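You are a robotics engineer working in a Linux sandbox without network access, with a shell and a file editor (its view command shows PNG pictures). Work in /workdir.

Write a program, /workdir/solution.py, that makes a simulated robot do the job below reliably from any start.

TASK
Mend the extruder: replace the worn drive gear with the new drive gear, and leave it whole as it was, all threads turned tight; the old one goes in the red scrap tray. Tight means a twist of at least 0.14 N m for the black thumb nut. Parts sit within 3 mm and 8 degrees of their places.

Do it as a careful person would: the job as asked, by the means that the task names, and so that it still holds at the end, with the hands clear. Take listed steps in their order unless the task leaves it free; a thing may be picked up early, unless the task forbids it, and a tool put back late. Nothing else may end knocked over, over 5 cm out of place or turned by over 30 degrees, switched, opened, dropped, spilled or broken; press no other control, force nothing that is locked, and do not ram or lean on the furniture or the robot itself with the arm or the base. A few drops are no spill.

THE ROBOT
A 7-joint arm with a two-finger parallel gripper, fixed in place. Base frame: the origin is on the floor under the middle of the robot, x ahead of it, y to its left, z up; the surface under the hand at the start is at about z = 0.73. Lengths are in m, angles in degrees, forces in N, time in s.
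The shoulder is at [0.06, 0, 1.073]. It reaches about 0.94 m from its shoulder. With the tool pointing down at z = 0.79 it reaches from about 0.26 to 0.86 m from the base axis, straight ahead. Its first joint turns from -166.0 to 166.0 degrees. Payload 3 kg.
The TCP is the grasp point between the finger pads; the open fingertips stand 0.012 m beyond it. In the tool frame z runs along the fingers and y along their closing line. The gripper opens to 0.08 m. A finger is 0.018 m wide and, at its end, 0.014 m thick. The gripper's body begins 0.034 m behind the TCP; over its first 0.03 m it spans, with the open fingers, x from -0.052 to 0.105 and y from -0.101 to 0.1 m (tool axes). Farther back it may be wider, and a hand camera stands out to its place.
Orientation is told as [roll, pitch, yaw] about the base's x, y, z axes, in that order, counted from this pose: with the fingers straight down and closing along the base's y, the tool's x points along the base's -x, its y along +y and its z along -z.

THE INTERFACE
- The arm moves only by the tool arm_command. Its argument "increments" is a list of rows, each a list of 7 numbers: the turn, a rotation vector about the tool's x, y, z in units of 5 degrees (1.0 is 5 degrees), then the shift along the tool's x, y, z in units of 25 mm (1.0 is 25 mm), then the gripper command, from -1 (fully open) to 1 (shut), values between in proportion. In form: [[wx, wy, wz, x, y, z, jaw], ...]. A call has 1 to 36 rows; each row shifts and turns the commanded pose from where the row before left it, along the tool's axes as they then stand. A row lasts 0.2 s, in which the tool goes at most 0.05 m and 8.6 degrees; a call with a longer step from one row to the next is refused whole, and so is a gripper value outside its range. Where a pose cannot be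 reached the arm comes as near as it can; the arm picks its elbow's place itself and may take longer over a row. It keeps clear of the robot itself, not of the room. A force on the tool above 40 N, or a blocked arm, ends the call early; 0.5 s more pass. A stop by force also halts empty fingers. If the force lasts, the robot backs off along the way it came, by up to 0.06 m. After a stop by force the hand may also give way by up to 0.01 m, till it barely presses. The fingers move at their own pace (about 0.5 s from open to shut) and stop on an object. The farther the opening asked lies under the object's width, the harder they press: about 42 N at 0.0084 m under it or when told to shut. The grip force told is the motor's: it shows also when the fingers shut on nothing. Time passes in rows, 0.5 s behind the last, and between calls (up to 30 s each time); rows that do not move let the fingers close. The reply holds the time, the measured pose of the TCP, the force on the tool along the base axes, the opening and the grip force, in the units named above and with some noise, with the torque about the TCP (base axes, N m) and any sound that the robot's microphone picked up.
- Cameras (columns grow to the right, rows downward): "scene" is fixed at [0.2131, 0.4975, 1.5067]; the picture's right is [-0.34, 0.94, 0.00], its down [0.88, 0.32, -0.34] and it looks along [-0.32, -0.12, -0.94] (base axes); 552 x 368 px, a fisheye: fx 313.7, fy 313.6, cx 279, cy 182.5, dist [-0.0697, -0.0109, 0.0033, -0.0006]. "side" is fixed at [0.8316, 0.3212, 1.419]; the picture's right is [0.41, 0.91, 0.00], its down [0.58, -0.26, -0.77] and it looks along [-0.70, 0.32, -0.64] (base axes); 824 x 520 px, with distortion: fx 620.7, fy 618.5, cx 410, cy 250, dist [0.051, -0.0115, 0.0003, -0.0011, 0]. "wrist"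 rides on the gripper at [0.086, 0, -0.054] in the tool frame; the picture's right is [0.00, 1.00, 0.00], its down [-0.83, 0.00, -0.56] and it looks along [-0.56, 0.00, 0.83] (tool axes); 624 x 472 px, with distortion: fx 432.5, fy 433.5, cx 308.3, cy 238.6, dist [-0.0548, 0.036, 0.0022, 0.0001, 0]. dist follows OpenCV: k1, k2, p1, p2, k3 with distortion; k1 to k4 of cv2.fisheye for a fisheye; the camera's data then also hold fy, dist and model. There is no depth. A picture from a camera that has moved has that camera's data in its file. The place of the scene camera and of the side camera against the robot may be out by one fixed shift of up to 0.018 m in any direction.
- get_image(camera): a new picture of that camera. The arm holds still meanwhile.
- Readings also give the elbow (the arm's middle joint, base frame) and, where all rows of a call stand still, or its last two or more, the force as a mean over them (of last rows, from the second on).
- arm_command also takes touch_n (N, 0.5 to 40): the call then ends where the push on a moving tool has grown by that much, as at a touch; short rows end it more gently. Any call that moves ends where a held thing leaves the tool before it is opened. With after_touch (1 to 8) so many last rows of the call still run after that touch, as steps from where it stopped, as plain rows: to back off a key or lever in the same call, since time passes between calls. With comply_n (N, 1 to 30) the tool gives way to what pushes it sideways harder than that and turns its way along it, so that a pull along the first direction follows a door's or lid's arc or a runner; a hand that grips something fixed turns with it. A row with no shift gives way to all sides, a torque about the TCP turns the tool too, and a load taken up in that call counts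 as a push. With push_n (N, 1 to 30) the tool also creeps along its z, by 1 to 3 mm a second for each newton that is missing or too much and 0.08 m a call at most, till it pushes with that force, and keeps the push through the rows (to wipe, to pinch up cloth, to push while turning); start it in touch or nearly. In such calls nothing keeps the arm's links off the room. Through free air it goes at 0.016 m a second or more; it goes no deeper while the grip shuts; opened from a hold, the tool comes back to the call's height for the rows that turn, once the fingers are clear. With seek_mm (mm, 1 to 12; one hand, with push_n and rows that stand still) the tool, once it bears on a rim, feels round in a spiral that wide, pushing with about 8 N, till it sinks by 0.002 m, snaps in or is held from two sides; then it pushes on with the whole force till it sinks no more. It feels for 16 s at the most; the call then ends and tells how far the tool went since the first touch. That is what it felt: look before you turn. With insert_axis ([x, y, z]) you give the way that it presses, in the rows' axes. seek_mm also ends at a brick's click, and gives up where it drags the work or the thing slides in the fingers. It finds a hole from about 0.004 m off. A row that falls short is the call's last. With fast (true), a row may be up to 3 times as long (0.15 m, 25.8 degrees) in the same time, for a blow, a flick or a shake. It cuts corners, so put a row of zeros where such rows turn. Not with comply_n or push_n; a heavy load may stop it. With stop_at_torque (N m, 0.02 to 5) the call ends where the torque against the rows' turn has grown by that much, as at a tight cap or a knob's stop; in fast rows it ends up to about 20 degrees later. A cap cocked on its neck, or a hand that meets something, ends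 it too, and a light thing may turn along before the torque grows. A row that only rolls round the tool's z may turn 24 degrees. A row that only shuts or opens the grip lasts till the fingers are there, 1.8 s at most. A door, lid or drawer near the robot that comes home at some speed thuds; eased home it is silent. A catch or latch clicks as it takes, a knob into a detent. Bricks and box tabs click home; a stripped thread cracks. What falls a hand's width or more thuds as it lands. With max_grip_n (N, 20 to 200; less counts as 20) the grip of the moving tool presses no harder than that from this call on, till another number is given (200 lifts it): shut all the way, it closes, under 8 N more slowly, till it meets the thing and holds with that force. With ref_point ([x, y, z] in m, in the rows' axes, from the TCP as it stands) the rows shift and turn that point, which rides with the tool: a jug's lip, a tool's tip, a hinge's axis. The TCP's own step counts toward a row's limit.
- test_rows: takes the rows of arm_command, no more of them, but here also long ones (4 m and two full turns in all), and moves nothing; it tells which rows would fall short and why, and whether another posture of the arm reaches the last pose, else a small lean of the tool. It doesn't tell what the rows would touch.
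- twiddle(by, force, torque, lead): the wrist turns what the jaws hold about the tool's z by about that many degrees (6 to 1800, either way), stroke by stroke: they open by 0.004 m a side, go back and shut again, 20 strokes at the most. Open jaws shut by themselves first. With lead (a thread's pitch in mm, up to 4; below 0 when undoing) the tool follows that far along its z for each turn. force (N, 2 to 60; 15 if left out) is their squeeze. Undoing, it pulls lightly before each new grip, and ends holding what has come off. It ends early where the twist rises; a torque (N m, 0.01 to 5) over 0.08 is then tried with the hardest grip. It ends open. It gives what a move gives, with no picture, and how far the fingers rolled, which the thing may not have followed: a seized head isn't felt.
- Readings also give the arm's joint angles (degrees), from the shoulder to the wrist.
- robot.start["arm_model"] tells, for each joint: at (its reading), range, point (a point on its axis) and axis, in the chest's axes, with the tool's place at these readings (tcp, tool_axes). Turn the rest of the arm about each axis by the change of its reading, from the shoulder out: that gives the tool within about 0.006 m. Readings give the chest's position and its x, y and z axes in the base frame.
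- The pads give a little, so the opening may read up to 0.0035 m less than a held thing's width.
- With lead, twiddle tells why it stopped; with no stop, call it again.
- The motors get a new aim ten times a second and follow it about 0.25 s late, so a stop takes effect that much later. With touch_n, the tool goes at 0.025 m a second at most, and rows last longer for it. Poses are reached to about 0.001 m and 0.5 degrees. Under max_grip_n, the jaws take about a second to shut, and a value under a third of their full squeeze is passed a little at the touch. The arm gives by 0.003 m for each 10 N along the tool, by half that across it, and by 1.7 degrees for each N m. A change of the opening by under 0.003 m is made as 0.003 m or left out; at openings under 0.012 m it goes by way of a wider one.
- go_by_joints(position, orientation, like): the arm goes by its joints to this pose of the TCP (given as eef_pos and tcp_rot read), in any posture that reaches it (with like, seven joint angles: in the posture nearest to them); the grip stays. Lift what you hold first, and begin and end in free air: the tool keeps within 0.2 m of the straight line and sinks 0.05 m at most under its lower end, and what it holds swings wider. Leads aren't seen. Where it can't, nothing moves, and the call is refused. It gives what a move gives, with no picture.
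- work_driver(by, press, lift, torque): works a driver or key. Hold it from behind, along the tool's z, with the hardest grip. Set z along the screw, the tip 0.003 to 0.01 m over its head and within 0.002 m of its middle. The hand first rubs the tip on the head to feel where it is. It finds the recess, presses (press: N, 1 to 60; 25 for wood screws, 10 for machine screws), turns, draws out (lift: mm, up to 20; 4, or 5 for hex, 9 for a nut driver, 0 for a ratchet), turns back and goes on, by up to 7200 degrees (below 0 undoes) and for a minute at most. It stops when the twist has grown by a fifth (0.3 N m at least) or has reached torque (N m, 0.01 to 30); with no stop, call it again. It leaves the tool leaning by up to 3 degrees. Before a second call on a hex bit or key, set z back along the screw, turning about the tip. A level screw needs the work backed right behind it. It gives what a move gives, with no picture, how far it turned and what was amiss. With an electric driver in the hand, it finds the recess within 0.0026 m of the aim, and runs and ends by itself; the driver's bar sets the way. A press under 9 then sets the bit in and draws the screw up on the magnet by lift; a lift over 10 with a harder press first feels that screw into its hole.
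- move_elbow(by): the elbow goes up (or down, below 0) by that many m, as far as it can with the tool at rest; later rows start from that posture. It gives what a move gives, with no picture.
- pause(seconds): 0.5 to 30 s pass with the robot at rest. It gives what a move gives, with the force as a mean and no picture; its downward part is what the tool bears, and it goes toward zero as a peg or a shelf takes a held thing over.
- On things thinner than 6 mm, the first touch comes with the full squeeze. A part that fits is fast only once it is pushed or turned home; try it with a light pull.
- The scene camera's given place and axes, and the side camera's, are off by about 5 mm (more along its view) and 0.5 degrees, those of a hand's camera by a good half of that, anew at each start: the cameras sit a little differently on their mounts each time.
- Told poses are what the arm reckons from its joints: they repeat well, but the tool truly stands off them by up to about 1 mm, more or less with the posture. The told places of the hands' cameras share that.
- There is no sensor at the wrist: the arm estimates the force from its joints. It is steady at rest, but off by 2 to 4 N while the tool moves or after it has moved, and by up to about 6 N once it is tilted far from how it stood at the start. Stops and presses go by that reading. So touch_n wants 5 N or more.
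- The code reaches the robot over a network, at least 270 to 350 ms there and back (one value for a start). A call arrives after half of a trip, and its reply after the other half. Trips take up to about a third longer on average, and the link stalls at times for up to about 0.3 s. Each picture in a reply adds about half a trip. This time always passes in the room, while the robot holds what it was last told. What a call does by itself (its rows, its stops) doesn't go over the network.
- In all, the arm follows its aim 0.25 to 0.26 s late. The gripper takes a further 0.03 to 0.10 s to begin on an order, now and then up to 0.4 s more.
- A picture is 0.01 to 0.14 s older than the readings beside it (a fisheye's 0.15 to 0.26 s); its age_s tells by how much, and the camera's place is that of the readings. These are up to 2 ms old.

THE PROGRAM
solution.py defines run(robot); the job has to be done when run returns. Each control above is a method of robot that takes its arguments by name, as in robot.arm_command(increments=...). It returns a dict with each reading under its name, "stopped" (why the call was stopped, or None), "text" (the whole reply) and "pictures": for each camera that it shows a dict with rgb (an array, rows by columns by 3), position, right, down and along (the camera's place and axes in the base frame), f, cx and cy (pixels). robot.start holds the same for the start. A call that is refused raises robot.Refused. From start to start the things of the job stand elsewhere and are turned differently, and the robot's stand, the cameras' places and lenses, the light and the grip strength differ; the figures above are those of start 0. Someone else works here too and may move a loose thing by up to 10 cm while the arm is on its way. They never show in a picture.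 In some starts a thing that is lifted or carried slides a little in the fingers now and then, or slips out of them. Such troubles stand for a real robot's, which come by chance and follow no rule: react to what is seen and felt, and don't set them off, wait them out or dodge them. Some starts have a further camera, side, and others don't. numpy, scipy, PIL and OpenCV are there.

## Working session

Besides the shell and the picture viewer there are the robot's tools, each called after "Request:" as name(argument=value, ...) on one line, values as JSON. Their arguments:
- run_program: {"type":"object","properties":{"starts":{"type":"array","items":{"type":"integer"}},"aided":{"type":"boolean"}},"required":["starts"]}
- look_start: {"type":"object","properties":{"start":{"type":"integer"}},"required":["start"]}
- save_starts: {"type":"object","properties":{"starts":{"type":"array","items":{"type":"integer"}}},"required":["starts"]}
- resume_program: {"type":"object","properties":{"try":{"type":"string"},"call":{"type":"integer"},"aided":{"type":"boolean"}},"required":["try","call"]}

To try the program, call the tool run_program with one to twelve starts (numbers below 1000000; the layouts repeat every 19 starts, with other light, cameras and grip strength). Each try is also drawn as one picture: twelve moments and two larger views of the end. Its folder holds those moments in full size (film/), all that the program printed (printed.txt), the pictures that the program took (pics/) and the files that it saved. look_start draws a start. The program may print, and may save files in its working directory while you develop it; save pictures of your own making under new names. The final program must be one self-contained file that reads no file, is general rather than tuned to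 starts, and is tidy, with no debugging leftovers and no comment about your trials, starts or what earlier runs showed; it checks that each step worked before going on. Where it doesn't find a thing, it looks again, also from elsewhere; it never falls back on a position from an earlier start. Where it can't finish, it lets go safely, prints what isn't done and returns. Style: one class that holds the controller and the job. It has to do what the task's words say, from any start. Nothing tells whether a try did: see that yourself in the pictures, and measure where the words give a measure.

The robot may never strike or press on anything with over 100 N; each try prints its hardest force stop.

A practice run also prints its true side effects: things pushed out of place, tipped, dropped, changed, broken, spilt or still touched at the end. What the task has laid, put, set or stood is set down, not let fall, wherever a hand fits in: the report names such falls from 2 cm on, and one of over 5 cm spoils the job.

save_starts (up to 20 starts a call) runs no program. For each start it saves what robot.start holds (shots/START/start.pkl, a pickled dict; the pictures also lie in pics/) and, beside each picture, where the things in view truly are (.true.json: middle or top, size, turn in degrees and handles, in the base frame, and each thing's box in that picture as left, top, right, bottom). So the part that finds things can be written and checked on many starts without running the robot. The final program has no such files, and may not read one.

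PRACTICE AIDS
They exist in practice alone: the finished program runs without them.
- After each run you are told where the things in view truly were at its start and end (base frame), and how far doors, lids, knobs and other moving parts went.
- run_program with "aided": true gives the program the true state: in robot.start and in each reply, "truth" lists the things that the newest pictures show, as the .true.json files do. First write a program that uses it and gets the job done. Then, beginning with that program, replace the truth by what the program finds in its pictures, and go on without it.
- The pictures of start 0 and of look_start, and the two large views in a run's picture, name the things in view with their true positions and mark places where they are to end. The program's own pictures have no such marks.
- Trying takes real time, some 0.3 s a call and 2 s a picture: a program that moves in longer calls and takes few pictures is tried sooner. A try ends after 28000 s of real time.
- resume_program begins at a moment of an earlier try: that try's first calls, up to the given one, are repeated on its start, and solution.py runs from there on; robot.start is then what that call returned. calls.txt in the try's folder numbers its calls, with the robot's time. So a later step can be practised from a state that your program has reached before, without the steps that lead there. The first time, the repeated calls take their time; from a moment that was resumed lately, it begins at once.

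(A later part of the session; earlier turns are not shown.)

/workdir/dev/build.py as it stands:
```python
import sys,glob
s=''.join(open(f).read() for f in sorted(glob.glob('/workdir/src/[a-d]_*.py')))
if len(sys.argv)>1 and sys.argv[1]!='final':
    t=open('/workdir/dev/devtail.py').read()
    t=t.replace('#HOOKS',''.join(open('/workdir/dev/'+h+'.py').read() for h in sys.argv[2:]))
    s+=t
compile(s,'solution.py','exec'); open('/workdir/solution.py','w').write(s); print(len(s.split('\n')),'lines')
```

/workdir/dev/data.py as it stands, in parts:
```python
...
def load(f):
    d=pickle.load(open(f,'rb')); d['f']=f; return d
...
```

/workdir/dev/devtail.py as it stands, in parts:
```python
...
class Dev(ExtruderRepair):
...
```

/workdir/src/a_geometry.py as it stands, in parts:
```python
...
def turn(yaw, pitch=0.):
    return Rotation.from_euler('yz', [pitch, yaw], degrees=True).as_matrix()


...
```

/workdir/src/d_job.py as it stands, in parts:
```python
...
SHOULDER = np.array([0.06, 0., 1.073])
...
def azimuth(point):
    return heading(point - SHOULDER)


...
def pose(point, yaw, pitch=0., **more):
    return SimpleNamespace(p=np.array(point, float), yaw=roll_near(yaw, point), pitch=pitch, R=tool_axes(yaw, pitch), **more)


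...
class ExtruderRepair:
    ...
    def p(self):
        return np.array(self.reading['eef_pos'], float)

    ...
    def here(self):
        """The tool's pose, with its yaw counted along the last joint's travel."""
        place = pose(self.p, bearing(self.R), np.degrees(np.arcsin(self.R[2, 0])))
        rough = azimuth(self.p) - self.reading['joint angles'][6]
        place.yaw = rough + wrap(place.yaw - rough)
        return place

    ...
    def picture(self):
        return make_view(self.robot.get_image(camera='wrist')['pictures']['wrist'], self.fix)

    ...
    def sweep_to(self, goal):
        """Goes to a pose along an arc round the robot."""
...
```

```bash
cd /workdir && cat > dev/h_mast.py <<'E'
def _run(s):
    def show(t): r=s.reading; print(t,np.round(r['eef_pos'],2).tolist(),'az %.0f yaw %.0f'%(azimuth(s.p),s.here.yaw),np.round(r['joint angles']).tolist(),np.round(r['elbow'],2).tolist(),r['stopped'],[x[-110:] for x in r['text'].split('\n') if 'reach' in x])
    def post(a,r,z,yaw=None,pitch=0): return pose([*(SHOULDER+r*turn(a)[:,0])[:2],z],a if yaw is None else yaw,pitch)
    a=azimuth(s.p); z=s.p[2]; show('start')
    s.sweep_to(post(a,0.45,z,pitch=-8)); show('first')
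    s.sweep_to(post(75,0.45,z)); show('swing')
    if azimuth(s.p)<80: return
    for t,g in (('back',post(160,0.45,1.15)),('in1',post(170,0.28,1.25)),('in2',post(170,0.1,1.31)),('round',post(70,0.1,1.31)),('out',post(70,0.45,1.1))):
        s.sweep_to(g); show(t)
Dev.run=_run
E
python dev/build.py dev h_mast
```

```text
1353 lines
```

Request:
run_program(starts=[43,1009,1039,1021], aided=true)

```text
start 43: the program ran to its end; ended at 23 s after 13 calls; force stops 0; side effects: none; picture: runs/025_start43/film.png
truly, at the start (base frame, m): new drive gear middle [0.136, 0.541, 0.739], turned 173.0 degrees; extruder cover middle [0.16, 0.733, 0.801], turned 8.0 degrees; black thumb nut middle [0.121, 0.728, 0.813], turned 8.0 degrees; black thumb nut middle [0.198, 0.739, 0.813], turned 8.0 degrees; feed knob middle [0.16, 0.733, 0.817], turned 8.0 degrees; worn drive gear middle [0.16, 0.733, 0.786], turned 8.0 degrees; red scrap tray top [0.256, 0.671, 0.734], turned 62.0 degrees
truly, at the end (base frame, m): new drive gear middle [0.136, 0.541, 0.739], turned 173.0 degrees; extruder cover middle [0.16, 0.733, 0.801], turned 8.0 degrees; black thumb nut middle [0.121, 0.728, 0.813], turned 8.0 degrees; black thumb nut middle [0.198, 0.739, 0.813], turned 8.0 degrees; feed knob middle [0.16, 0.733, 0.817], turned 8.0 degrees; worn drive gear middle [0.16, 0.733, 0.786], turned 8.0 degrees; red scrap tray top [0.256, 0.671, 0.734], turned 62.0 degrees
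start [-0.16, 0.35, 1.11] az 122 yaw 0 [58.0, -47.0, 52.0, 137.0, 36.0, 79.0, 91.0] [-0.1, -0.13, 1.33] None []
first [-0.18, 0.38, 1.11] az 122 yaw 122 [68.0, -35.0, 47.0, 137.0, 30.0, 63.0, -23.0] [-0.05, -0.1, 1.36] None []
swing [-0.07, 0.42, 1.11] az 107 yaw 107 [4.0, -94.0, 54.0, 129.0, 71.0, 118.0, -55.0] [-0.26, 0.04, 1.1] None ["ed as far as the arm can: row 1 (row 1: the arm would meet the robot's body; short by 0.018 m and 2.0 degrees)"]
back [-0.36, 0.15, 1.15] az 160 yaw 160 [58.0, -81.0, 55.0, 121.0, 63.0, 114.0, -51.0] [-0.16, -0.22, 1.17] None []
in1 [-0.22, 0.05, 1.25] az 170 yaw 170 [74.0, -83.0, 32.0, 128.0, 41.0, 126.0, -64.0] [-0.06, -0.28, 1.18] None []
in2 [-0.22, 0.05, 1.25] az 170 yaw 170 [74.0, -83.0, 32.0, 128.0, 41.0, 126.0, -64.0] [-0.06, -0.28, 1.18] None ["ed as far as the arm can: row 1 (row 1: the arm would meet the robot's body; short by 0.038 m and 0.0 degrees)"]
round [-0.22, 0.05, 1.25] az 170 yaw 170 [74.0, -83.0, 32.0, 128.0, 41.0, 126.0, -64.0] [-0.06, -0.28, 1.18] None ["ed as far as the arm can: row 1 (row 1: the arm would meet the robot's body; short by 0.021 m and 7.0 degrees)"]
out [-0.22, 0.05, 1.25] az 170 yaw 170 [74.0, -83.0, 32.0, 128.0, 41.0, 126.0, -64.0] [-0.06, -0.28, 1.18] None ["ed as far as the arm can: row 1 (row 1: the arm would meet the robot's body; short by 0.039 m and 7.0 degrees)"]
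time 23 calls 13 pictures 0 cpu 0

start 1009: the program ran to its end; ended at 23 s after 13 calls; force stops 0; side effects: none; picture: runs/025_start1009/film.png
truly, at the start (base frame, m): new drive gear middle [0.0, 0.648, 0.739], turned -39.0 degrees; extruder cover middle [0.051, 0.728, 0.801], turned 10.0 degrees; black thumb nut middle [0.012, 0.721, 0.813], turned 10.0 degrees; black thumb nut middle [0.089, 0.735, 0.813], turned 10.0 degrees; feed knob middle [0.051, 0.728, 0.817], turned 10.0 degrees; red scrap tray top [0.174, 0.779, 0.734], turned -107.0 degrees; blue fuse middle [-0.299, 0.618, 0.749], turned 10.0 degrees; red fuse middle [-0.351, 0.609, 0.749], turned 10.0 degrees; grey relay middle [-0.333, 0.661, 0.753], turned 10.0 degrees; fuse holder middle [-0.334, 0.665, 0.738], turned 10.0 degrees
truly, at the end (base frame, m): new drive gear middle [0.0, 0.648, 0.739], turned -39.0 degrees; extruder cover middle [0.051, 0.728, 0.801], turned 10.0 degrees; black thumb nut middle [0.012, 0.721, 0.813], turned 10.0 degrees; black thumb nut middle [0.089, 0.735, 0.813], turned 10.0 degrees; feed knob middle [0.051, 0.728, 0.817], turned 10.0 degrees; red scrap tray top [0.174, 0.779, 0.734], turned -107.0 degrees
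start [-0.22, 0.35, 1.01] az 129 yaw -0 [61.0, -32.0, 65.0, 140.0, 34.0, 59.0, 103.0] [-0.07, -0.08, 1.36] None []
first [-0.22, 0.35, 1.01] az 129 yaw 129 [51.0, -57.0, 71.0, 142.0, 61.0, 68.0, -43.0] [-0.16, -0.14, 1.27] None []
swing [-0.08, 0.42, 1.01] az 108 yaw 108 [17.0, -83.0, 70.0, 138.0, 72.0, 97.0, -51.0] [-0.26, -0.02, 1.14] None ["ed as far as the arm can: row 1 (row 1: the arm would meet the robot's body; short by 0.036 m and 5.0 degrees)"]
back [-0.36, 0.15, 1.15] az 160 yaw 160 [58.0, -81.0, 55.0, 121.0, 63.0, 114.0, -51.0] [-0.16, -0.22, 1.17] None []
in1 [-0.22, 0.05, 1.25] az 170 yaw 170 [75.0, -83.0, 32.0, 128.0, 41.0, 126.0, -64.0] [-0.06, -0.28, 1.18] None []
in2 [-0.21, 0.05, 1.25] az 170 yaw 170 [75.0, -83.0, 32.0, 128.0, 41.0, 126.0, -64.0] [-0.06, -0.28, 1.18] None ["ed as far as the arm can: row 1 (row 1: the arm would meet the robot's body; short by 0.036 m and 0.0 degrees)"]
round [-0.21, 0.05, 1.25] az 170 yaw 170 [75.0, -83.0, 32.0, 128.0, 41.0, 126.0, -64.0] [-0.06, -0.28, 1.18] None ["ed as far as the arm can: row 1 (row 1: the arm would meet the robot's body; short by 0.021 m and 7.0 degrees)"]
out [-0.21, 0.05, 1.25] az 170 yaw 170 [75.0, -83.0, 32.0, 128.0, 41.0, 126.0, -64.0] [-0.06, -0.28, 1.18] None ["ed as far as the arm can: row 1 (row 1: the arm would meet the robot's body; short by 0.039 m and 7.0 degrees)"]
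time 23 calls 13 pictures 0 cpu 0

start 1039: the program ran to its end; ended at 22 s after 13 calls; force stops 0; side effects: none; picture: runs/025_start1039/film.png
truly, at the start (base frame, m): new drive gear middle [0.024, 0.585, 0.739], turned 166.0 degrees; extruder cover middle [0.246, 0.7, 0.801], turned -3.0 degrees; black thumb nut middle [0.207, 0.702, 0.813], turned -3.0 degrees; black thumb nut middle [0.285, 0.698, 0.813], turned -3.0 degrees; feed knob middle [0.246, 0.7, 0.817], turned -3.0 degrees; worn drive gear middle [0.246, 0.7, 0.786], turned -3.0 degrees; red scrap tray top [0.339, 0.619, 0.734], turned -168.0 degrees
truly, at the end (base frame, m): new drive gear middle [0.024, 0.585, 0.739], turned 166.0 degrees; extruder cover middle [0.246, 0.7, 0.801], turned -3.0 degrees; black thumb nut middle [0.207, 0.702, 0.813], turned -3.0 degrees; black thumb nut middle [0.285, 0.698, 0.813], turned -3.0 degrees; feed knob middle [0.246, 0.7, 0.817], turned -3.0 degrees; worn drive gear middle [0.246, 0.7, 0.786], turned -3.0 degrees; red scrap tray top [0.339, 0.619, 0.734], turned -168.0 degrees
start [-0.17, 0.36, 1.09] az 123 yaw 0 [61.0, -40.0, 53.0, 138.0, 33.0, 72.0, 96.0] [-0.08, -0.11, 1.35] None []
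first [-0.18, 0.38, 1.09] az 123 yaw 123 [69.0, -33.0, 48.0, 140.0, 30.0, 59.0, -23.0] [-0.04, -0.1, 1.37] None []
swing [-0.08, 0.42, 1.09] az 108 yaw 108 [13.0, -86.0, 60.0, 132.0, 69.0, 107.0, -52.0] [-0.26, 0.0, 1.13] None ["ed as far as the arm can: row 1 (row 1: the arm would meet the robot's body; short by 0.037 m and 5.0 degrees)"]
back [-0.36, 0.15, 1.15] az 160 yaw 160 [58.0, -82.0, 55.0, 121.0, 63.0, 114.0, -52.0] [-0.16, -0.22, 1.17] None []
in1 [-0.22, 0.05, 1.25] az 170 yaw 170 [75.0, -83.0, 32.0, 128.0, 41.0, 126.0, -64.0] [-0.06, -0.28, 1.18] None []
in2 [-0.21, 0.05, 1.25] az 170 yaw 170 [75.0, -83.0, 32.0, 128.0, 40.0, 126.0, -64.0] [-0.06, -0.28, 1.18] None ["ed as far as the arm can: row 1 (row 1: the arm would meet the robot's body; short by 0.034 m and 0.0 degrees)"]
round [-0.21, 0.05, 1.25] az 170 yaw 170 [75.0, -83.0, 32.0, 128.0, 40.0, 126.0, -64.0] [-0.06, -0.28, 1.18] None ["ed as far as the arm can: row 1 (row 1: the arm would meet the robot's body; short by 0.021 m and 7.0 degrees)"]
out [-0.21, 0.05, 1.25] az 170 yaw 170 [75.0, -83.0, 32.0, 128.0, 40.0, 126.0, -64.0] [-0.06, -0.28, 1.18] None ["ed as far as the arm can: row 1 (row 1: the arm would meet the robot's body; short by 0.039 m and 7.0 degrees)"]
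time 22 calls 13 pictures 0 cpu 0

start 1021: the program ran to its end; ended at 9 s after 3 calls; force stops 0; side effects: none; picture: runs/025_start1021/film.png
truly, at the start (base frame, m): new drive gear middle [0.317, 0.65, 0.739], turned -140.0 degrees; extruder cover middle [0.241, 0.746, 0.801], turned -8.0 degrees; black thumb nut middle [0.202, 0.752, 0.813], turned -8.0 degrees; black thumb nut middle [0.279, 0.74, 0.813], turned -8.0 degrees; feed knob middle [0.241, 0.746, 0.817], turned -8.0 degrees; red scrap tray top [0.372, 0.721, 0.734], turned 160.0 degrees; blue fuse middle [-0.126, 0.753, 0.749], turned -8.0 degrees; red fuse middle [-0.178, 0.761, 0.749], turned -8.0 degrees
truly, at the end (base frame, m): new drive gear middle [0.317, 0.65, 0.739], turned -140.0 degrees; extruder cover middle [0.241, 0.746, 0.801], turned -8.0 degrees; black thumb nut middle [0.202, 0.752, 0.813], turned -8.0 degrees; black thumb nut middle [0.279, 0.74, 0.813], turned -8.0 degrees; feed knob middle [0.241, 0.746, 0.817], turned -8.0 degrees; worn drive gear middle [0.241, 0.746, 0.786], turned -8.0 degrees; red scrap tray top [0.372, 0.721, 0.734], turned 160.0 degrees
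start [-0.17, 0.49, 1.1] az 115 yaw 0 [68.0, -4.0, 47.0, 117.0, 3.0, 66.0, 113.0] [0.02, 0.06, 1.39] None []
first [-0.13, 0.41, 1.1] az 116 yaw 115 [130.0, -23.0, -14.0, 140.0, -7.0, 54.0, 6.0] [0.11, -0.03, 1.39] None []
swing [0.18, 0.43, 1.1] az 75 yaw 75 [110.0, -22.0, -32.0, 133.0, -12.0, 66.0, 10.0] [0.12, -0.03, 1.39] None []
time 9 calls 3 pictures 0 cpu 0
```

```bash
cd /workdir && python - <<'E'
import cv2,numpy as np,json
fs=['runs/020_start43/pics/000_scene','runs/020_start43/pics/000_side','runs/020_start43/pics/009_wrist','runs/021_start43/pics/010_wrist']
ims=[]
for f in fs:
    m=cv2.imread(f+'.png'); j=json.load(open(f+'.json')); print(f,{k:j[k] for k in ('position','along','f')},m.shape)
    ims.append(cv2.copyMakeBorder(m,0,560-m.shape[0],0,830-m.shape[1],0) if m.shape[0]<=560 and m.shape[1]<=830 else cv2.resize(m,(830,560)))
cv2.imwrite('dev/a.png',np.vstack([np.hstack(ims[:2]),np.hstack(ims[2:])]))
E
```

```text
runs/020_start43/pics/000_scene {'position': [0.3877, 0.6575, 1.5109], 'along': [-0.5671, 0.3495, -0.7458], 'f': 313.7} (368, 552, 3)
runs/020_start43/pics/000_side {'position': [0.552, 0.1662, 1.5463], 'along': [-0.5089, 0.4772, -0.7164], 'f': 712.2} (520, 824, 3)
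runs/020_start43/pics/009_wrist {'position': [-0.4564, 0.4289, 1.038], 'along': [0.8183, 0.2987, 0.4911], 'f': 432.5} (472, 624, 3)
runs/021_start43/pics/010_wrist {'position': [-0.3305, 0.6204, 1.1742], 'along': [0.229, -0.5052, -0.8321], 'f': 432.5} (472, 624, 3)
```

View /workdir/dev/a.png

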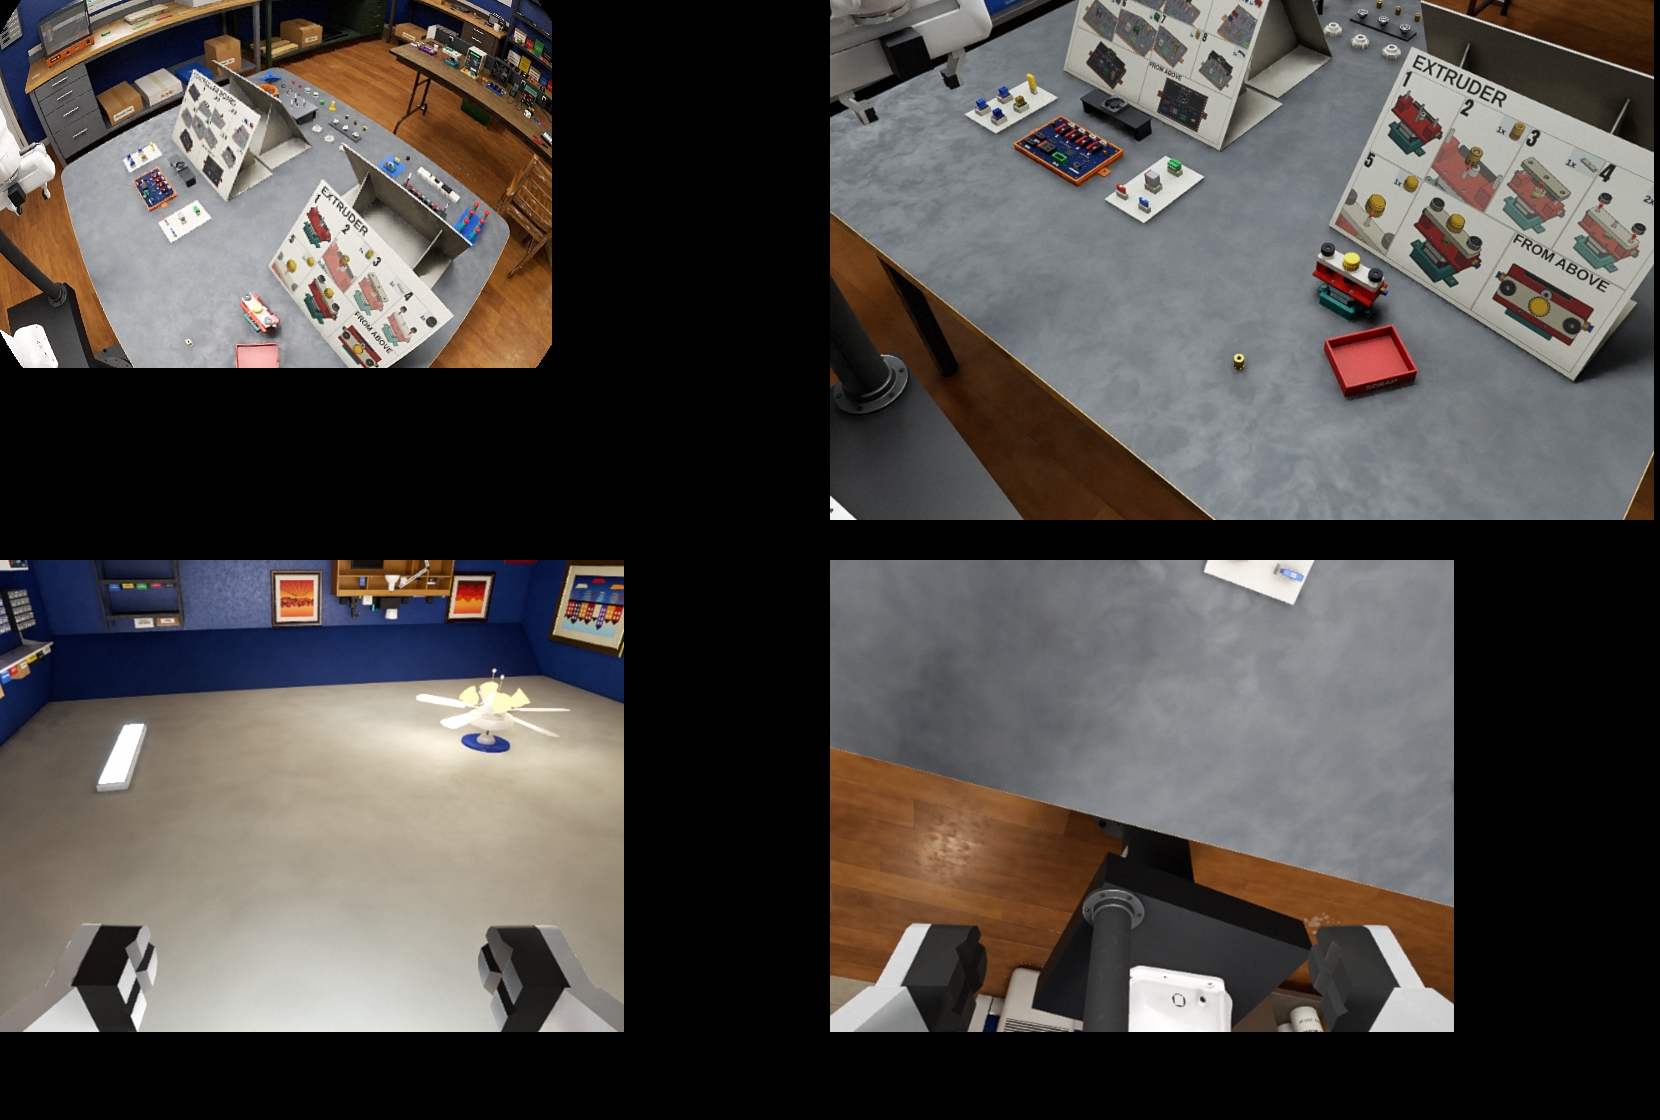

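```bash
cd /workdir && python - <<'E'
import numpy as np,json,cv2
def ray(f,uv):
    j=json.load(open(f+'.json')); K=np.array([[j['f'],0,j['cx']],[0,j.get('fy',j['f']),j['cy']],[0,0,1]])
    p=np.array([[uv]],float)
    q=(cv2.fisheye.undistortPoints if 'fish' in str(j.get('model')) else cv2.undistortPoints)(p,K,np.array(j['dist'],float))[0,0]
    d=np.array([j['right'],j['down'],j['along']]).T@[*q,1]; return np.array(j['position']),d/np.linalg.norm(d)
def tri(rs):
    A=sum(np.eye(3)-np.outer(d,d) for o,d in rs); b=sum((np.eye(3)-np.outer(d,d))@o for o,d in rs); x=np.linalg.solve(A,b)
    return x,[np.linalg.norm(np.cross(x-o,d)) for o,d in rs]
print(tri([ray('runs/020_start43/pics/000_side',(40,385)),ray('runs/021_start43/pics/010_wrist',(283,350)),ray('runs/020_start43/pics/000_scene',(57,294))]))
# the pole's direction
for f,a,b in (('runs/020_start43/pics/000_side',(38,375),(0,300)),('runs/021_start43/pics/010_wrist',(283,355),(276,470)),('runs/020_start43/pics/000_scene',(55,290),(0,240))):
    o,d=ray(f,a); _,e=ray(f,b); n=np.cross(d,e); print(n/np.linalg.norm(n))
E
```

```text
(array([-0.16250703,  0.173658  ,  0.74848307]), [np.float64(0.004525062888775017), np.float64(0.003150613272944997), np.float64(0.005415727465366592)])
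[ 0.09393373  0.99338983 -0.06597807]
[-0.93602539 -0.35187784  0.00620094]
[-0.67240805  0.73995165  0.01841124]
```

```bash
cd /workdir && export OMP_NUM_THREADS=1 && python - <<'E'
import numpy as np,json,cv2,glob
def proj(j,P):
    K=np.array([[j['f'],0,j['cx']],[0,j.get('fy',j['f']),j['cy']],[0,0,1]]); q=(P-j['position'])@np.array([j['right'],j['down'],j['along']]).T
    if 'fish' in str(j.get('model')): uv=cv2.fisheye.projectPoints(q[None],np.zeros(3),np.zeros(3),K,np.array(j['dist'],float))[0][0]
    else: uv=cv2.projectPoints(q,np.zeros(3),np.zeros(3),K,np.array(j.get('dist',[0]*5),float))[0][:,0]
    return uv,q[:,2]/np.linalg.norm(q,axis=1)
zs=np.arange(0.8,1.71,0.1); P=np.c_[np.full(len(zs),-0.163),np.full(len(zs),0.174),zs]; out=[]
for f in glob.glob('shots/*/pics/*s[ci]*.json'):
    if 'true' in f: continue
    j=json.load(open(f)); uv,c=proj(j,P); W,H=2*j['cx'],2*j['cy']
    ok=(c>0.4)&(uv[:,0]>0)&(uv[:,0]<W)&(uv[:,1]>0)&(uv[:,1]<H)
    if ok.any(): out.append((zs[ok].max(),f,uv,ok))
out.sort(key=lambda o:-o[0]); ims=[]
for z,f,uv,ok in out[:4]:
    print(z,f,json.load(open(f))['position']); m=cv2.imread(f[:-5]+'.png')
    for p,k,zz in zip(uv,ok,zs):
        if k: cv2.circle(m,tuple(p.astype(int)),2,(0,255,0),-1); cv2.putText(m,'%.1f'%zz,tuple(p.astype(int)+5),0,0.35,(0,255,255),1)
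    ims.append(cv2.resize(m,(780,520)))
cv2.imwrite('dev/a.png',np.vstack([np.hstack(ims[:2]),np.hstack(ims[2:])]))
E
```

```text
1.6999999999999997 shots/1009/pics/000_scene.json [0.3902, -0.4811, 1.5304]
1.6999999999999997 shots/1056/pics/000_scene.json [0.2284, 0.6323, 1.3759]
1.6999999999999997 shots/1055/pics/000_scene.json [0.3873, 0.484, 1.534]
1.6999999999999997 shots/1044/pics/000_scene.json [0.3951, -0.6292, 1.3643]
```

View /workdir/dev/a.png

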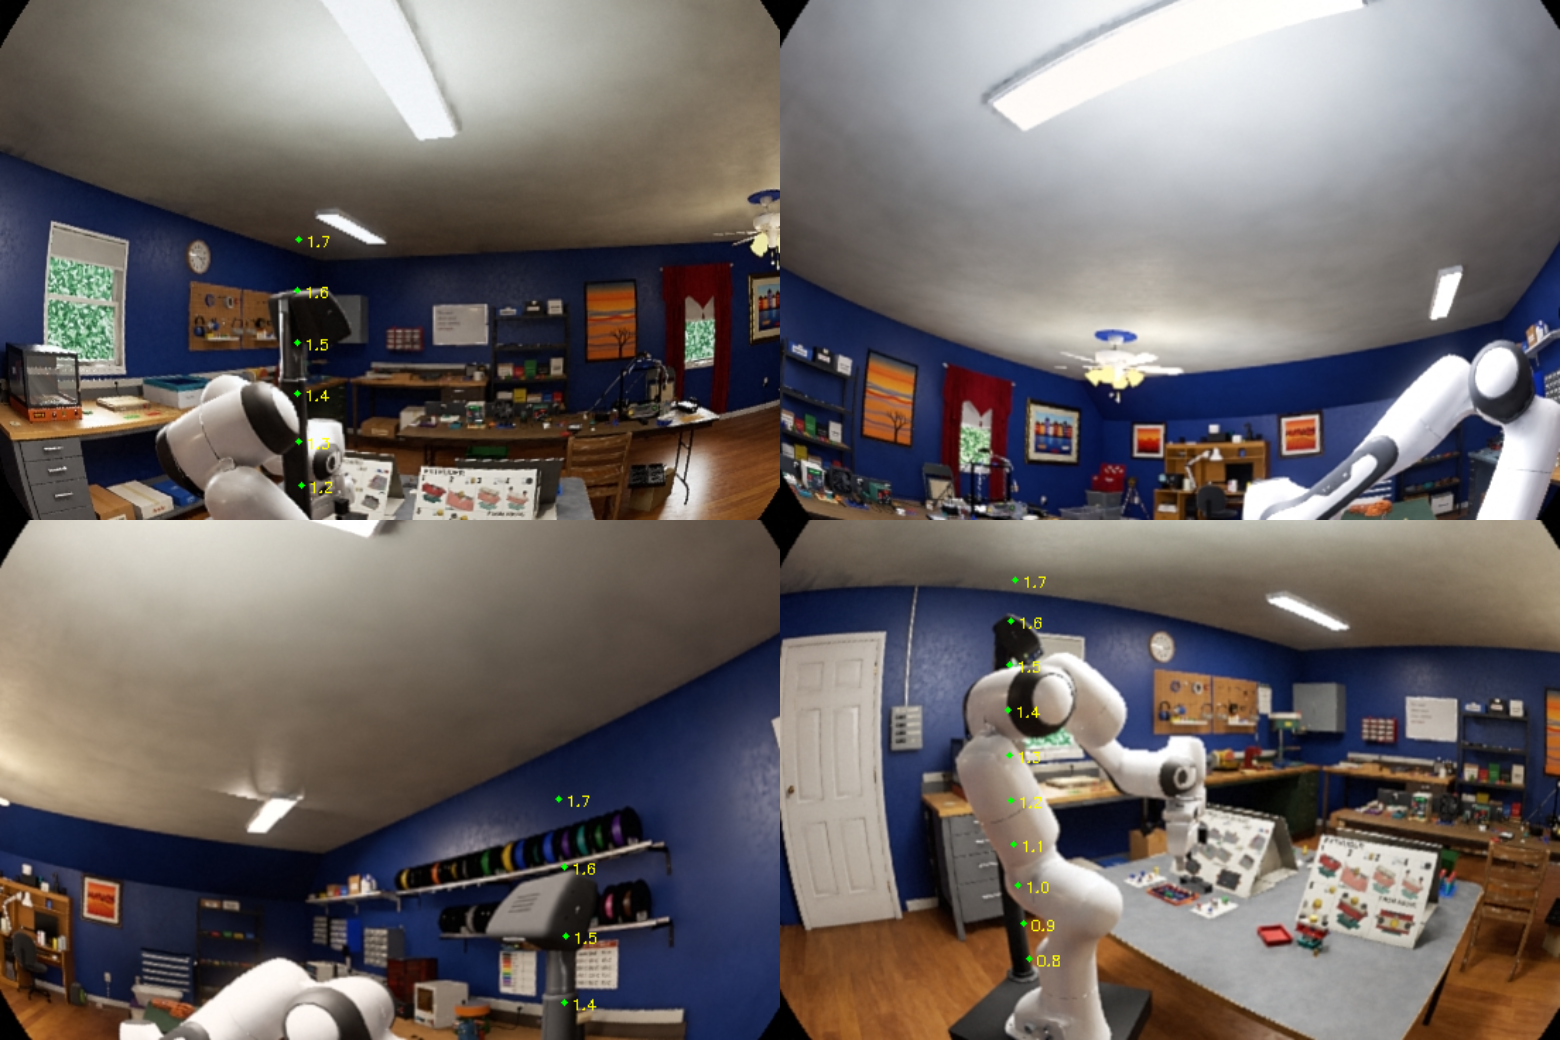

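```bash
cd /workdir && cat > dev/h_mast.py <<'E'
def _run(s):
    def show(t): r=s.reading; print(t,np.round(r['eef_pos'],2).tolist(),'az %.0f yaw %.0f'%(azimuth(s.p),s.here.yaw),np.round(r['joint angles']).tolist(),np.round(r['elbow'],2).tolist(),r['stopped'],[x[-70:] for x in r['text'].split('\n') if 'reach' in x])
    def post(a,r,z,pitch=0): return pose([*(SHOULDER+r*turn(a)[:,0])[:2],z],a,pitch)
    a=azimuth(s.p); z=s.p[2]
    s.sweep_to(post(a,0.45,z,pitch=-8))
    s.sweep_to(post(75,0.45,z)); show('swing')
    if azimuth(s.p)<80: return
    for t,g in (('back',post(170,0.45,1.15)),('up',post(178,0.33,1.8,-75)),('round',post(75,0.33,1.8,-75)),('down',post(75,0.45,1.1))):
        s.sweep_to(g); show(t)
    s.picture()
Dev.run=_run
E
python dev/build.py dev h_mast
```

```text
1354 lines
```

Request:
run_program(starts=[43,1009], aided=true)

```text
start 43: the program ran to its end; ended at 31 s after 11 calls; force stops 0; side effects: none; picture: runs/026_start43/film.png
truly, at the start (base frame, m): new drive gear middle [0.136, 0.541, 0.739], turned 173.0 degrees; extruder cover middle [0.16, 0.733, 0.801], turned 8.0 degrees; black thumb nut middle [0.121, 0.728, 0.813], turned 8.0 degrees; black thumb nut middle [0.198, 0.739, 0.813], turned 8.0 degrees; feed knob middle [0.16, 0.733, 0.817], turned 8.0 degrees; worn drive gear middle [0.16, 0.733, 0.786], turned 8.0 degrees; red scrap tray top [0.256, 0.671, 0.734], turned 62.0 degrees
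truly, at the end (base frame, m): new drive gear middle [0.136, 0.541, 0.739], turned 173.0 degrees; extruder cover middle [0.16, 0.733, 0.801], turned 8.0 degrees; black thumb nut middle [0.121, 0.728, 0.813], turned 8.0 degrees; black thumb nut middle [0.198, 0.739, 0.813], turned 8.0 degrees; feed knob middle [0.16, 0.733, 0.817], turned 8.0 degrees; worn drive gear middle [0.16, 0.733, 0.786], turned 8.0 degrees; red scrap tray top [0.256, 0.671, 0.734], turned 62.0 degrees; red scrap tray middle [0.256, 0.671, 0.742], turned 62.0 degrees
swing [-0.06, 0.42, 1.11] az 106 yaw 106 [1.0, -97.0, 52.0, 130.0, 73.0, 121.0, -56.0] [-0.26, 0.06, 1.08] None ["the arm would meet the robot's body; short by 0.009 m and 1.0 degrees)"]
back [-0.38, 0.08, 1.15] az 170 yaw 170 [66.0, -84.0, 54.0, 121.0, 64.0, 116.0, -52.0] [-0.12, -0.26, 1.15] None []
up [-0.27, 0.01, 1.8] az 178 yaw 178 [69.0, -29.0, 18.0, 46.0, 90.0, 97.0, -18.0] [0.01, -0.07, 1.39] None []
round [0.14, 0.32, 1.8] az 75 yaw 75 [15.0, -21.0, 20.0, 47.0, 42.0, 80.0, -12.0] [0.01, 0.02, 1.4] None []
down [0.18, 0.43, 1.1] az 75 yaw 75 [33.0, -23.0, 38.0, 133.0, 15.0, 66.0, -12.0] [-0.02, 0.01, 1.39] None []
time 30 calls 11 pictures 1 cpu 0

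start 1009: the program ran to its end; ended at 31 s after 11 calls; force stops 0; side effects: none; picture: runs/026_start1009/film.png
truly, at the start (base frame, m): new drive gear middle [0.0, 0.648, 0.739], turned -39.0 degrees; extruder cover middle [0.051, 0.728, 0.801], turned 10.0 degrees; black thumb nut middle [0.012, 0.721, 0.813], turned 10.0 degrees; black thumb nut middle [0.089, 0.735, 0.813], turned 10.0 degrees; feed knob middle [0.051, 0.728, 0.817], turned 10.0 degrees; red scrap tray top [0.174, 0.779, 0.734], turned -107.0 degrees; blue fuse middle [-0.299, 0.618, 0.749], turned 10.0 degrees; red fuse middle [-0.351, 0.609, 0.749], turned 10.0 degrees; grey relay middle [-0.333, 0.661, 0.753], turned 10.0 degrees; fuse holder middle [-0.334, 0.665, 0.738], turned 10.0 degrees
truly, at the end (base frame, m): new drive gear middle [0.0, 0.648, 0.739], turned -39.0 degrees; extruder cover middle [0.051, 0.728, 0.801], turned 10.0 degrees; black thumb nut middle [0.012, 0.721, 0.813], turned 10.0 degrees; black thumb nut middle [0.089, 0.735, 0.813], turned 10.0 degrees; feed knob middle [0.051, 0.728, 0.817], turned 10.0 degrees; worn drive gear middle [0.051, 0.728, 0.786], turned 10.0 degrees; red scrap tray top [0.174, 0.779, 0.734], turned -107.0 degrees
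swing [-0.08, 0.42, 1.01] az 108 yaw 108 [17.0, -85.0, 70.0, 137.0, 73.0, 99.0, -51.0] [-0.26, -0.02, 1.13] None ["the arm would meet the robot's body; short by 0.036 m and 5.0 degrees)"]
back [-0.38, 0.08, 1.15] az 170 yaw 170 [68.0, -82.0, 55.0, 121.0, 63.0, 114.0, -52.0] [-0.12, -0.26, 1.17] None []
up [-0.27, 0.01, 1.8] az 178 yaw 178 [71.0, -29.0, 19.0, 46.0, 88.0, 96.0, -18.0] [0.01, -0.07, 1.39] None []
round [0.15, 0.32, 1.8] az 75 yaw 75 [18.0, -22.0, 19.0, 49.0, 41.0, 79.0, -13.0] [0.01, 0.01, 1.39] None []
down [0.18, 0.43, 1.1] az 75 yaw 75 [36.0, -22.0, 35.0, 133.0, 14.0, 66.0, -12.0] [-0.02, 0.0, 1.39] None []
time 31 calls 11 pictures 1 cpu 0
```

```bash
cd /workdir && grep -n -A28 "LOST FROM" runs/017_start40/log.txt | cut -c1-190 | tail -42; echo ======; grep -n -A30 "LOST FROM" runs/017_start56/log.txt | cut -c1-190 | head -60
```

```text
135: 454.3 #257   LOST FROM JAWS first thumb nut 0.0 mount
136- 454.3 #257  < mount False 
137- 454.3 #257  > search first thumb nut
138- 454.3 #257   > glance [0.049, 0.657, 0.91] 90.9781 first thumb nut
139- 459.4 #260    picture 23
140- 459.4 #260    found first thumb nut loose [0.0804, 0.7125, 0.7368] tilt 0 yaw 135 | true err [28.4, 138.5, -3.1] tilt 90 yaw -3.0
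141- 459.4 #260   > inspect first thumb nut
142- 463.4 #263    picture 24
143- 463.4 #263    track first thumb nut lost [0.0804, 0.7125, 0.7368] tilt 0 yaw 135 | true err [28.4, 138.5, -3.1] tilt 90 yaw -3.0
144- 463.4 #263    GONE first thumb nut
145- 463.4 #263   > glance [0.059, 0.689, 0.94] 100.1858 first thumb nut
146- 467.3 #266    picture 25
147- 467.3 #266    found first thumb nut loose [0.0738, 0.7088, 0.7383] tilt 40 yaw 121 | true err [21.8, 134.8, -1.7] tilt 90 yaw -3.0
148- 467.3 #266   > inspect first thumb nut
149- 471.4 #269    picture 26
150- 471.4 #269    track first thumb nut loose [0.0738, 0.7088, 0.7383] tilt 40 yaw 121 | true err [21.8, 134.8, -1.7] tilt 90 yaw -3.0
151- 471.4 #269  < search None first thumb nut loose [0.0738, 0.7088, 0.7383] tilt 40 yaw 121 | true err [21.8, 134.8, -1.7] tilt 90 yaw -3.0
152- 471.4 #269  > pick_up first thumb nut
153- 471.4 #269   > plan_grip first thumb nut
154- 471.4 #269 > withdraw
======
63: 312.8 #172    LOST FROM JAWS second thumb nut 0.0 put
64- 312.8 #172  > search second thumb nut
65- 312.8 #172   > glance [0.553, 0.395, 0.91] 38.6971 second thumb nut
66- 316.4 #175    picture 14
67- 316.4 #175    found second thumb nut loose [0.5826, 0.3641, 0.74] tilt 90 yaw -176 | true err [1.6, 0.1, -0.0] tilt 90 yaw 94.0
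68- 316.4 #175   > inspect second thumb nut
69- 320.8 #178    picture 15
70- 320.8 #178    track second thumb nut loose [0.5822, 0.3639, 0.74] tilt 90 yaw -177 | true err [1.2, -0.1, -0.0] tilt 90 yaw 94.0
71- 320.8 #178  < search None second thumb nut loose [0.5822, 0.3639, 0.74] tilt 90 yaw -177 | true err [1.2, -0.1, -0.0] tilt 90 yaw 94.0
72- 320.8 #178 > remove cover
73- 320.8 #178  > take_off cover
74- 327.6 #181   > grasp cover pose([0.5545, 0.5382, 0.811] y145 p0)
75- 332.0 #184   < grasp True cover held [0.5545, 0.5382, 0.802] tilt 0 yaw -35 | true err [0.5, 0.2, -0.0] tilt 0 yaw -35.0
76- 334.6 #185  < take_off True 
77- 334.6 #185  > park
78- 339.4 #188   picture 16
79- 339.4 #188   > put pose([0.3317, 0.4983, 0.744] y55 p0 room 0.0177) 0
80- 341.3 #189    > touch_down 0.7410
81- 343.8 #190    < touch_down 0.7441 
82- 346.8 #193    picture 17
83- 346.8 #193    track cover loose [0.3325, 0.4982, 0.735] tilt 0 yaw -125 | true err [0.5, 0.2, 1.0] tilt 0 yaw -125.0
84- 346.8 #193 > discard worn gear
85- 346.8 #193  > take_off worn gear
86- 352.4 #196   > grasp worn gear pose([0.5545, 0.5382, 0.795] y55 p0)
87- 359.6 #201   < grasp True worn gear held [0.5545, 0.5382, 0.7868] tilt 0 yaw -35
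88- 363.3 #202  < take_off True 
89- 363.3 #202  > scrap
90- 366.6 #205   picture 18
91- 370.5 #208   picture 19
92- 370.5 #208   > put pose([0.4455, 0.5693, 0.7524] y40 p0 room 0.0074) 0
93- 372.4 #209    > touch_down 0.7494
--
188: 647.5 #358    LOST FROM JAWS second thumb nut 0.0137 grasp
189- 647.5 #358   < grasp False second thumb nut lost [0.5817, 0.3639, 0.74] tilt 90 yaw -177 | true err [2.7, -0.1, -0.0] tilt 90 yaw 93.0
190- 647.5 #358  < pick_up False 
191- 647.5 #358  > search second thumb nut
192- 647.5 #358   > glance [0.579, 0.364, 0.91] 35.0245 second thumb nut
193- 652.2 #361    picture 32
194- 652.2 #361    found second thumb nut loose [0.5798, 0.3645, 0.74] tilt 90 yaw -178 | true err [0.8, 0.5, -0.0] tilt 90 yaw 93.0
195- 652.2 #361   > inspect second thumb nut
196- 656.5 #364    picture 33
197- 656.5 #364    track second thumb nut loose [0.5795, 0.3644, 0.74] tilt 90 yaw -178 | true err [0.5, 0.4, -0.0] tilt 90 yaw 93.0
198- 656.5 #364  < search None second thumb nut loose [0.5795, 0.3644, 0.74] tilt 90 yaw -178 | true err [0.5, 0.4, -0.0] tilt 90 yaw 93.0
199- 656.5 #364  > pick_up second thumb nut
200- 656.5 #364   > plan_grip second thumb nut
201- 656.5 #364   < plan_grip (pose([0.5767, 0.3643, 0.744] y92 p0 room 0.0500), 0.0330) 
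202- 661.8 #368   picture 34
203- 661.8 #368   track second thumb nut loose [0.5796, 0.3644, 0.74] tilt 90 yaw -177 | true err [0.6, 0.4, -0.0] tilt 90 yaw 93.0
204- 661.8 #368   > grasp second thumb nut pose([0.5769, 0.3643, 0.744] y93 p0)
205: 670.0 #373    LOST FROM JAWS second thumb nut 0.0137 grasp
206- 670.0 #373   < grasp False second thumb nut lost [0.5797, 0.3644, 0.74] tilt 90 yaw -177 | true err [2.7, 5.4, -0.0] tilt 90 yaw 92.0
207- 670.0 #373  < pick_up False 
208- 670.0 #373  > search second thumb nut
209- 670.0 #373   > glance [0.577, 0.364, 0.91] 35.1716 second thumb nut
210- 675.0 #376    picture 35
211- 675.0 #376    found second thumb nut loose [0.5779, 0.3595, 0.74] tilt 90 yaw -178 | true err [0.9, 0.5, -0.0] tilt 90 yaw 92.0
212- 675.0 #376   > inspect second thumb nut
213- 679.5 #379    picture 36
214- 679.5 #379    track second thumb nut loose [0.5772, 0.3594, 0.74] tilt 90 yaw -179 | true err [0.2, 0.4, -0.0] tilt 90 yaw 92.0
215- 679.5 #379  < search None second thumb nut loose [0.5772, 0.3594, 0.74] tilt 90 yaw -179 | true err [0.2, 0.4, -0.0] tilt 90 yaw 92.0
```

```bash
cd /workdir && export OMP_NUM_THREADS=1 && grep -n "found\|GONE" runs/017_start56/log.txt | cut -c1-170 | tail -12; python dev/rep.py 3 0.8 runs/017_start40/v02[3-6]*.pkl $(ls runs/017_start56/v*.pkl | tail -2)
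```

```text
17:  48.1 #26  found scrap tray loose [0.4462, 0.5699, 0.7425] tilt 0 yaw -69 | true err [0.2, -0.1, 0.5] tilt 0 yaw -70.0
18:  48.1 #26  found new gear loose [0.5663, 0.4678, 0.7398] tilt 0 yaw -35 | true err [0.3, 0.8, 0.8] tilt 0 yaw 148.0
67: 316.4 #175    found second thumb nut loose [0.5826, 0.3641, 0.74] tilt 90 yaw -176 | true err [1.6, 0.1, -0.0] tilt 90 yaw 94.0
154: 493.1 #278   GONE first thumb nut
155: 493.1 #278   found first thumb nut loose [0.6378, 0.4702, 0.7372] tilt 0 yaw 40 | true err [-0.2, 0.2, 0.2] tilt 0 yaw -3.0
194: 652.2 #361    found second thumb nut loose [0.5798, 0.3645, 0.74] tilt 90 yaw -178 | true err [0.8, 0.5, -0.0] tilt 90 yaw 93.0
211: 675.0 #376    found second thumb nut loose [0.5779, 0.3595, 0.74] tilt 90 yaw -178 | true err [0.9, 0.5, -0.0] tilt 90 yaw 92.0
228: 699.7 #393    found second thumb nut loose [0.5748, 0.3582, 0.74] tilt 90 yaw 180 | true err [0.8, 0.2, -0.0] tilt 90 yaw 90.0
245: 722.9 #409    found second thumb nut loose [0.5725, 0.368, 0.74] tilt 90 yaw 179 | true err [1.5, -0.0, -0.0] tilt 90 yaw 89.0
262: 746.1 #425    found second thumb nut loose [0.5699, 0.3645, 0.74] tilt 90 yaw 178 | true err [0.9, 0.5, -0.0] tilt 90 yaw 89.0
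279: 770.7 #442    found second thumb nut loose [0.4943, 0.5391, 0.744] tilt 90 yaw 1 | true err [-27.7, -21.9, -69.0] tilt 0 yaw -147.0
```

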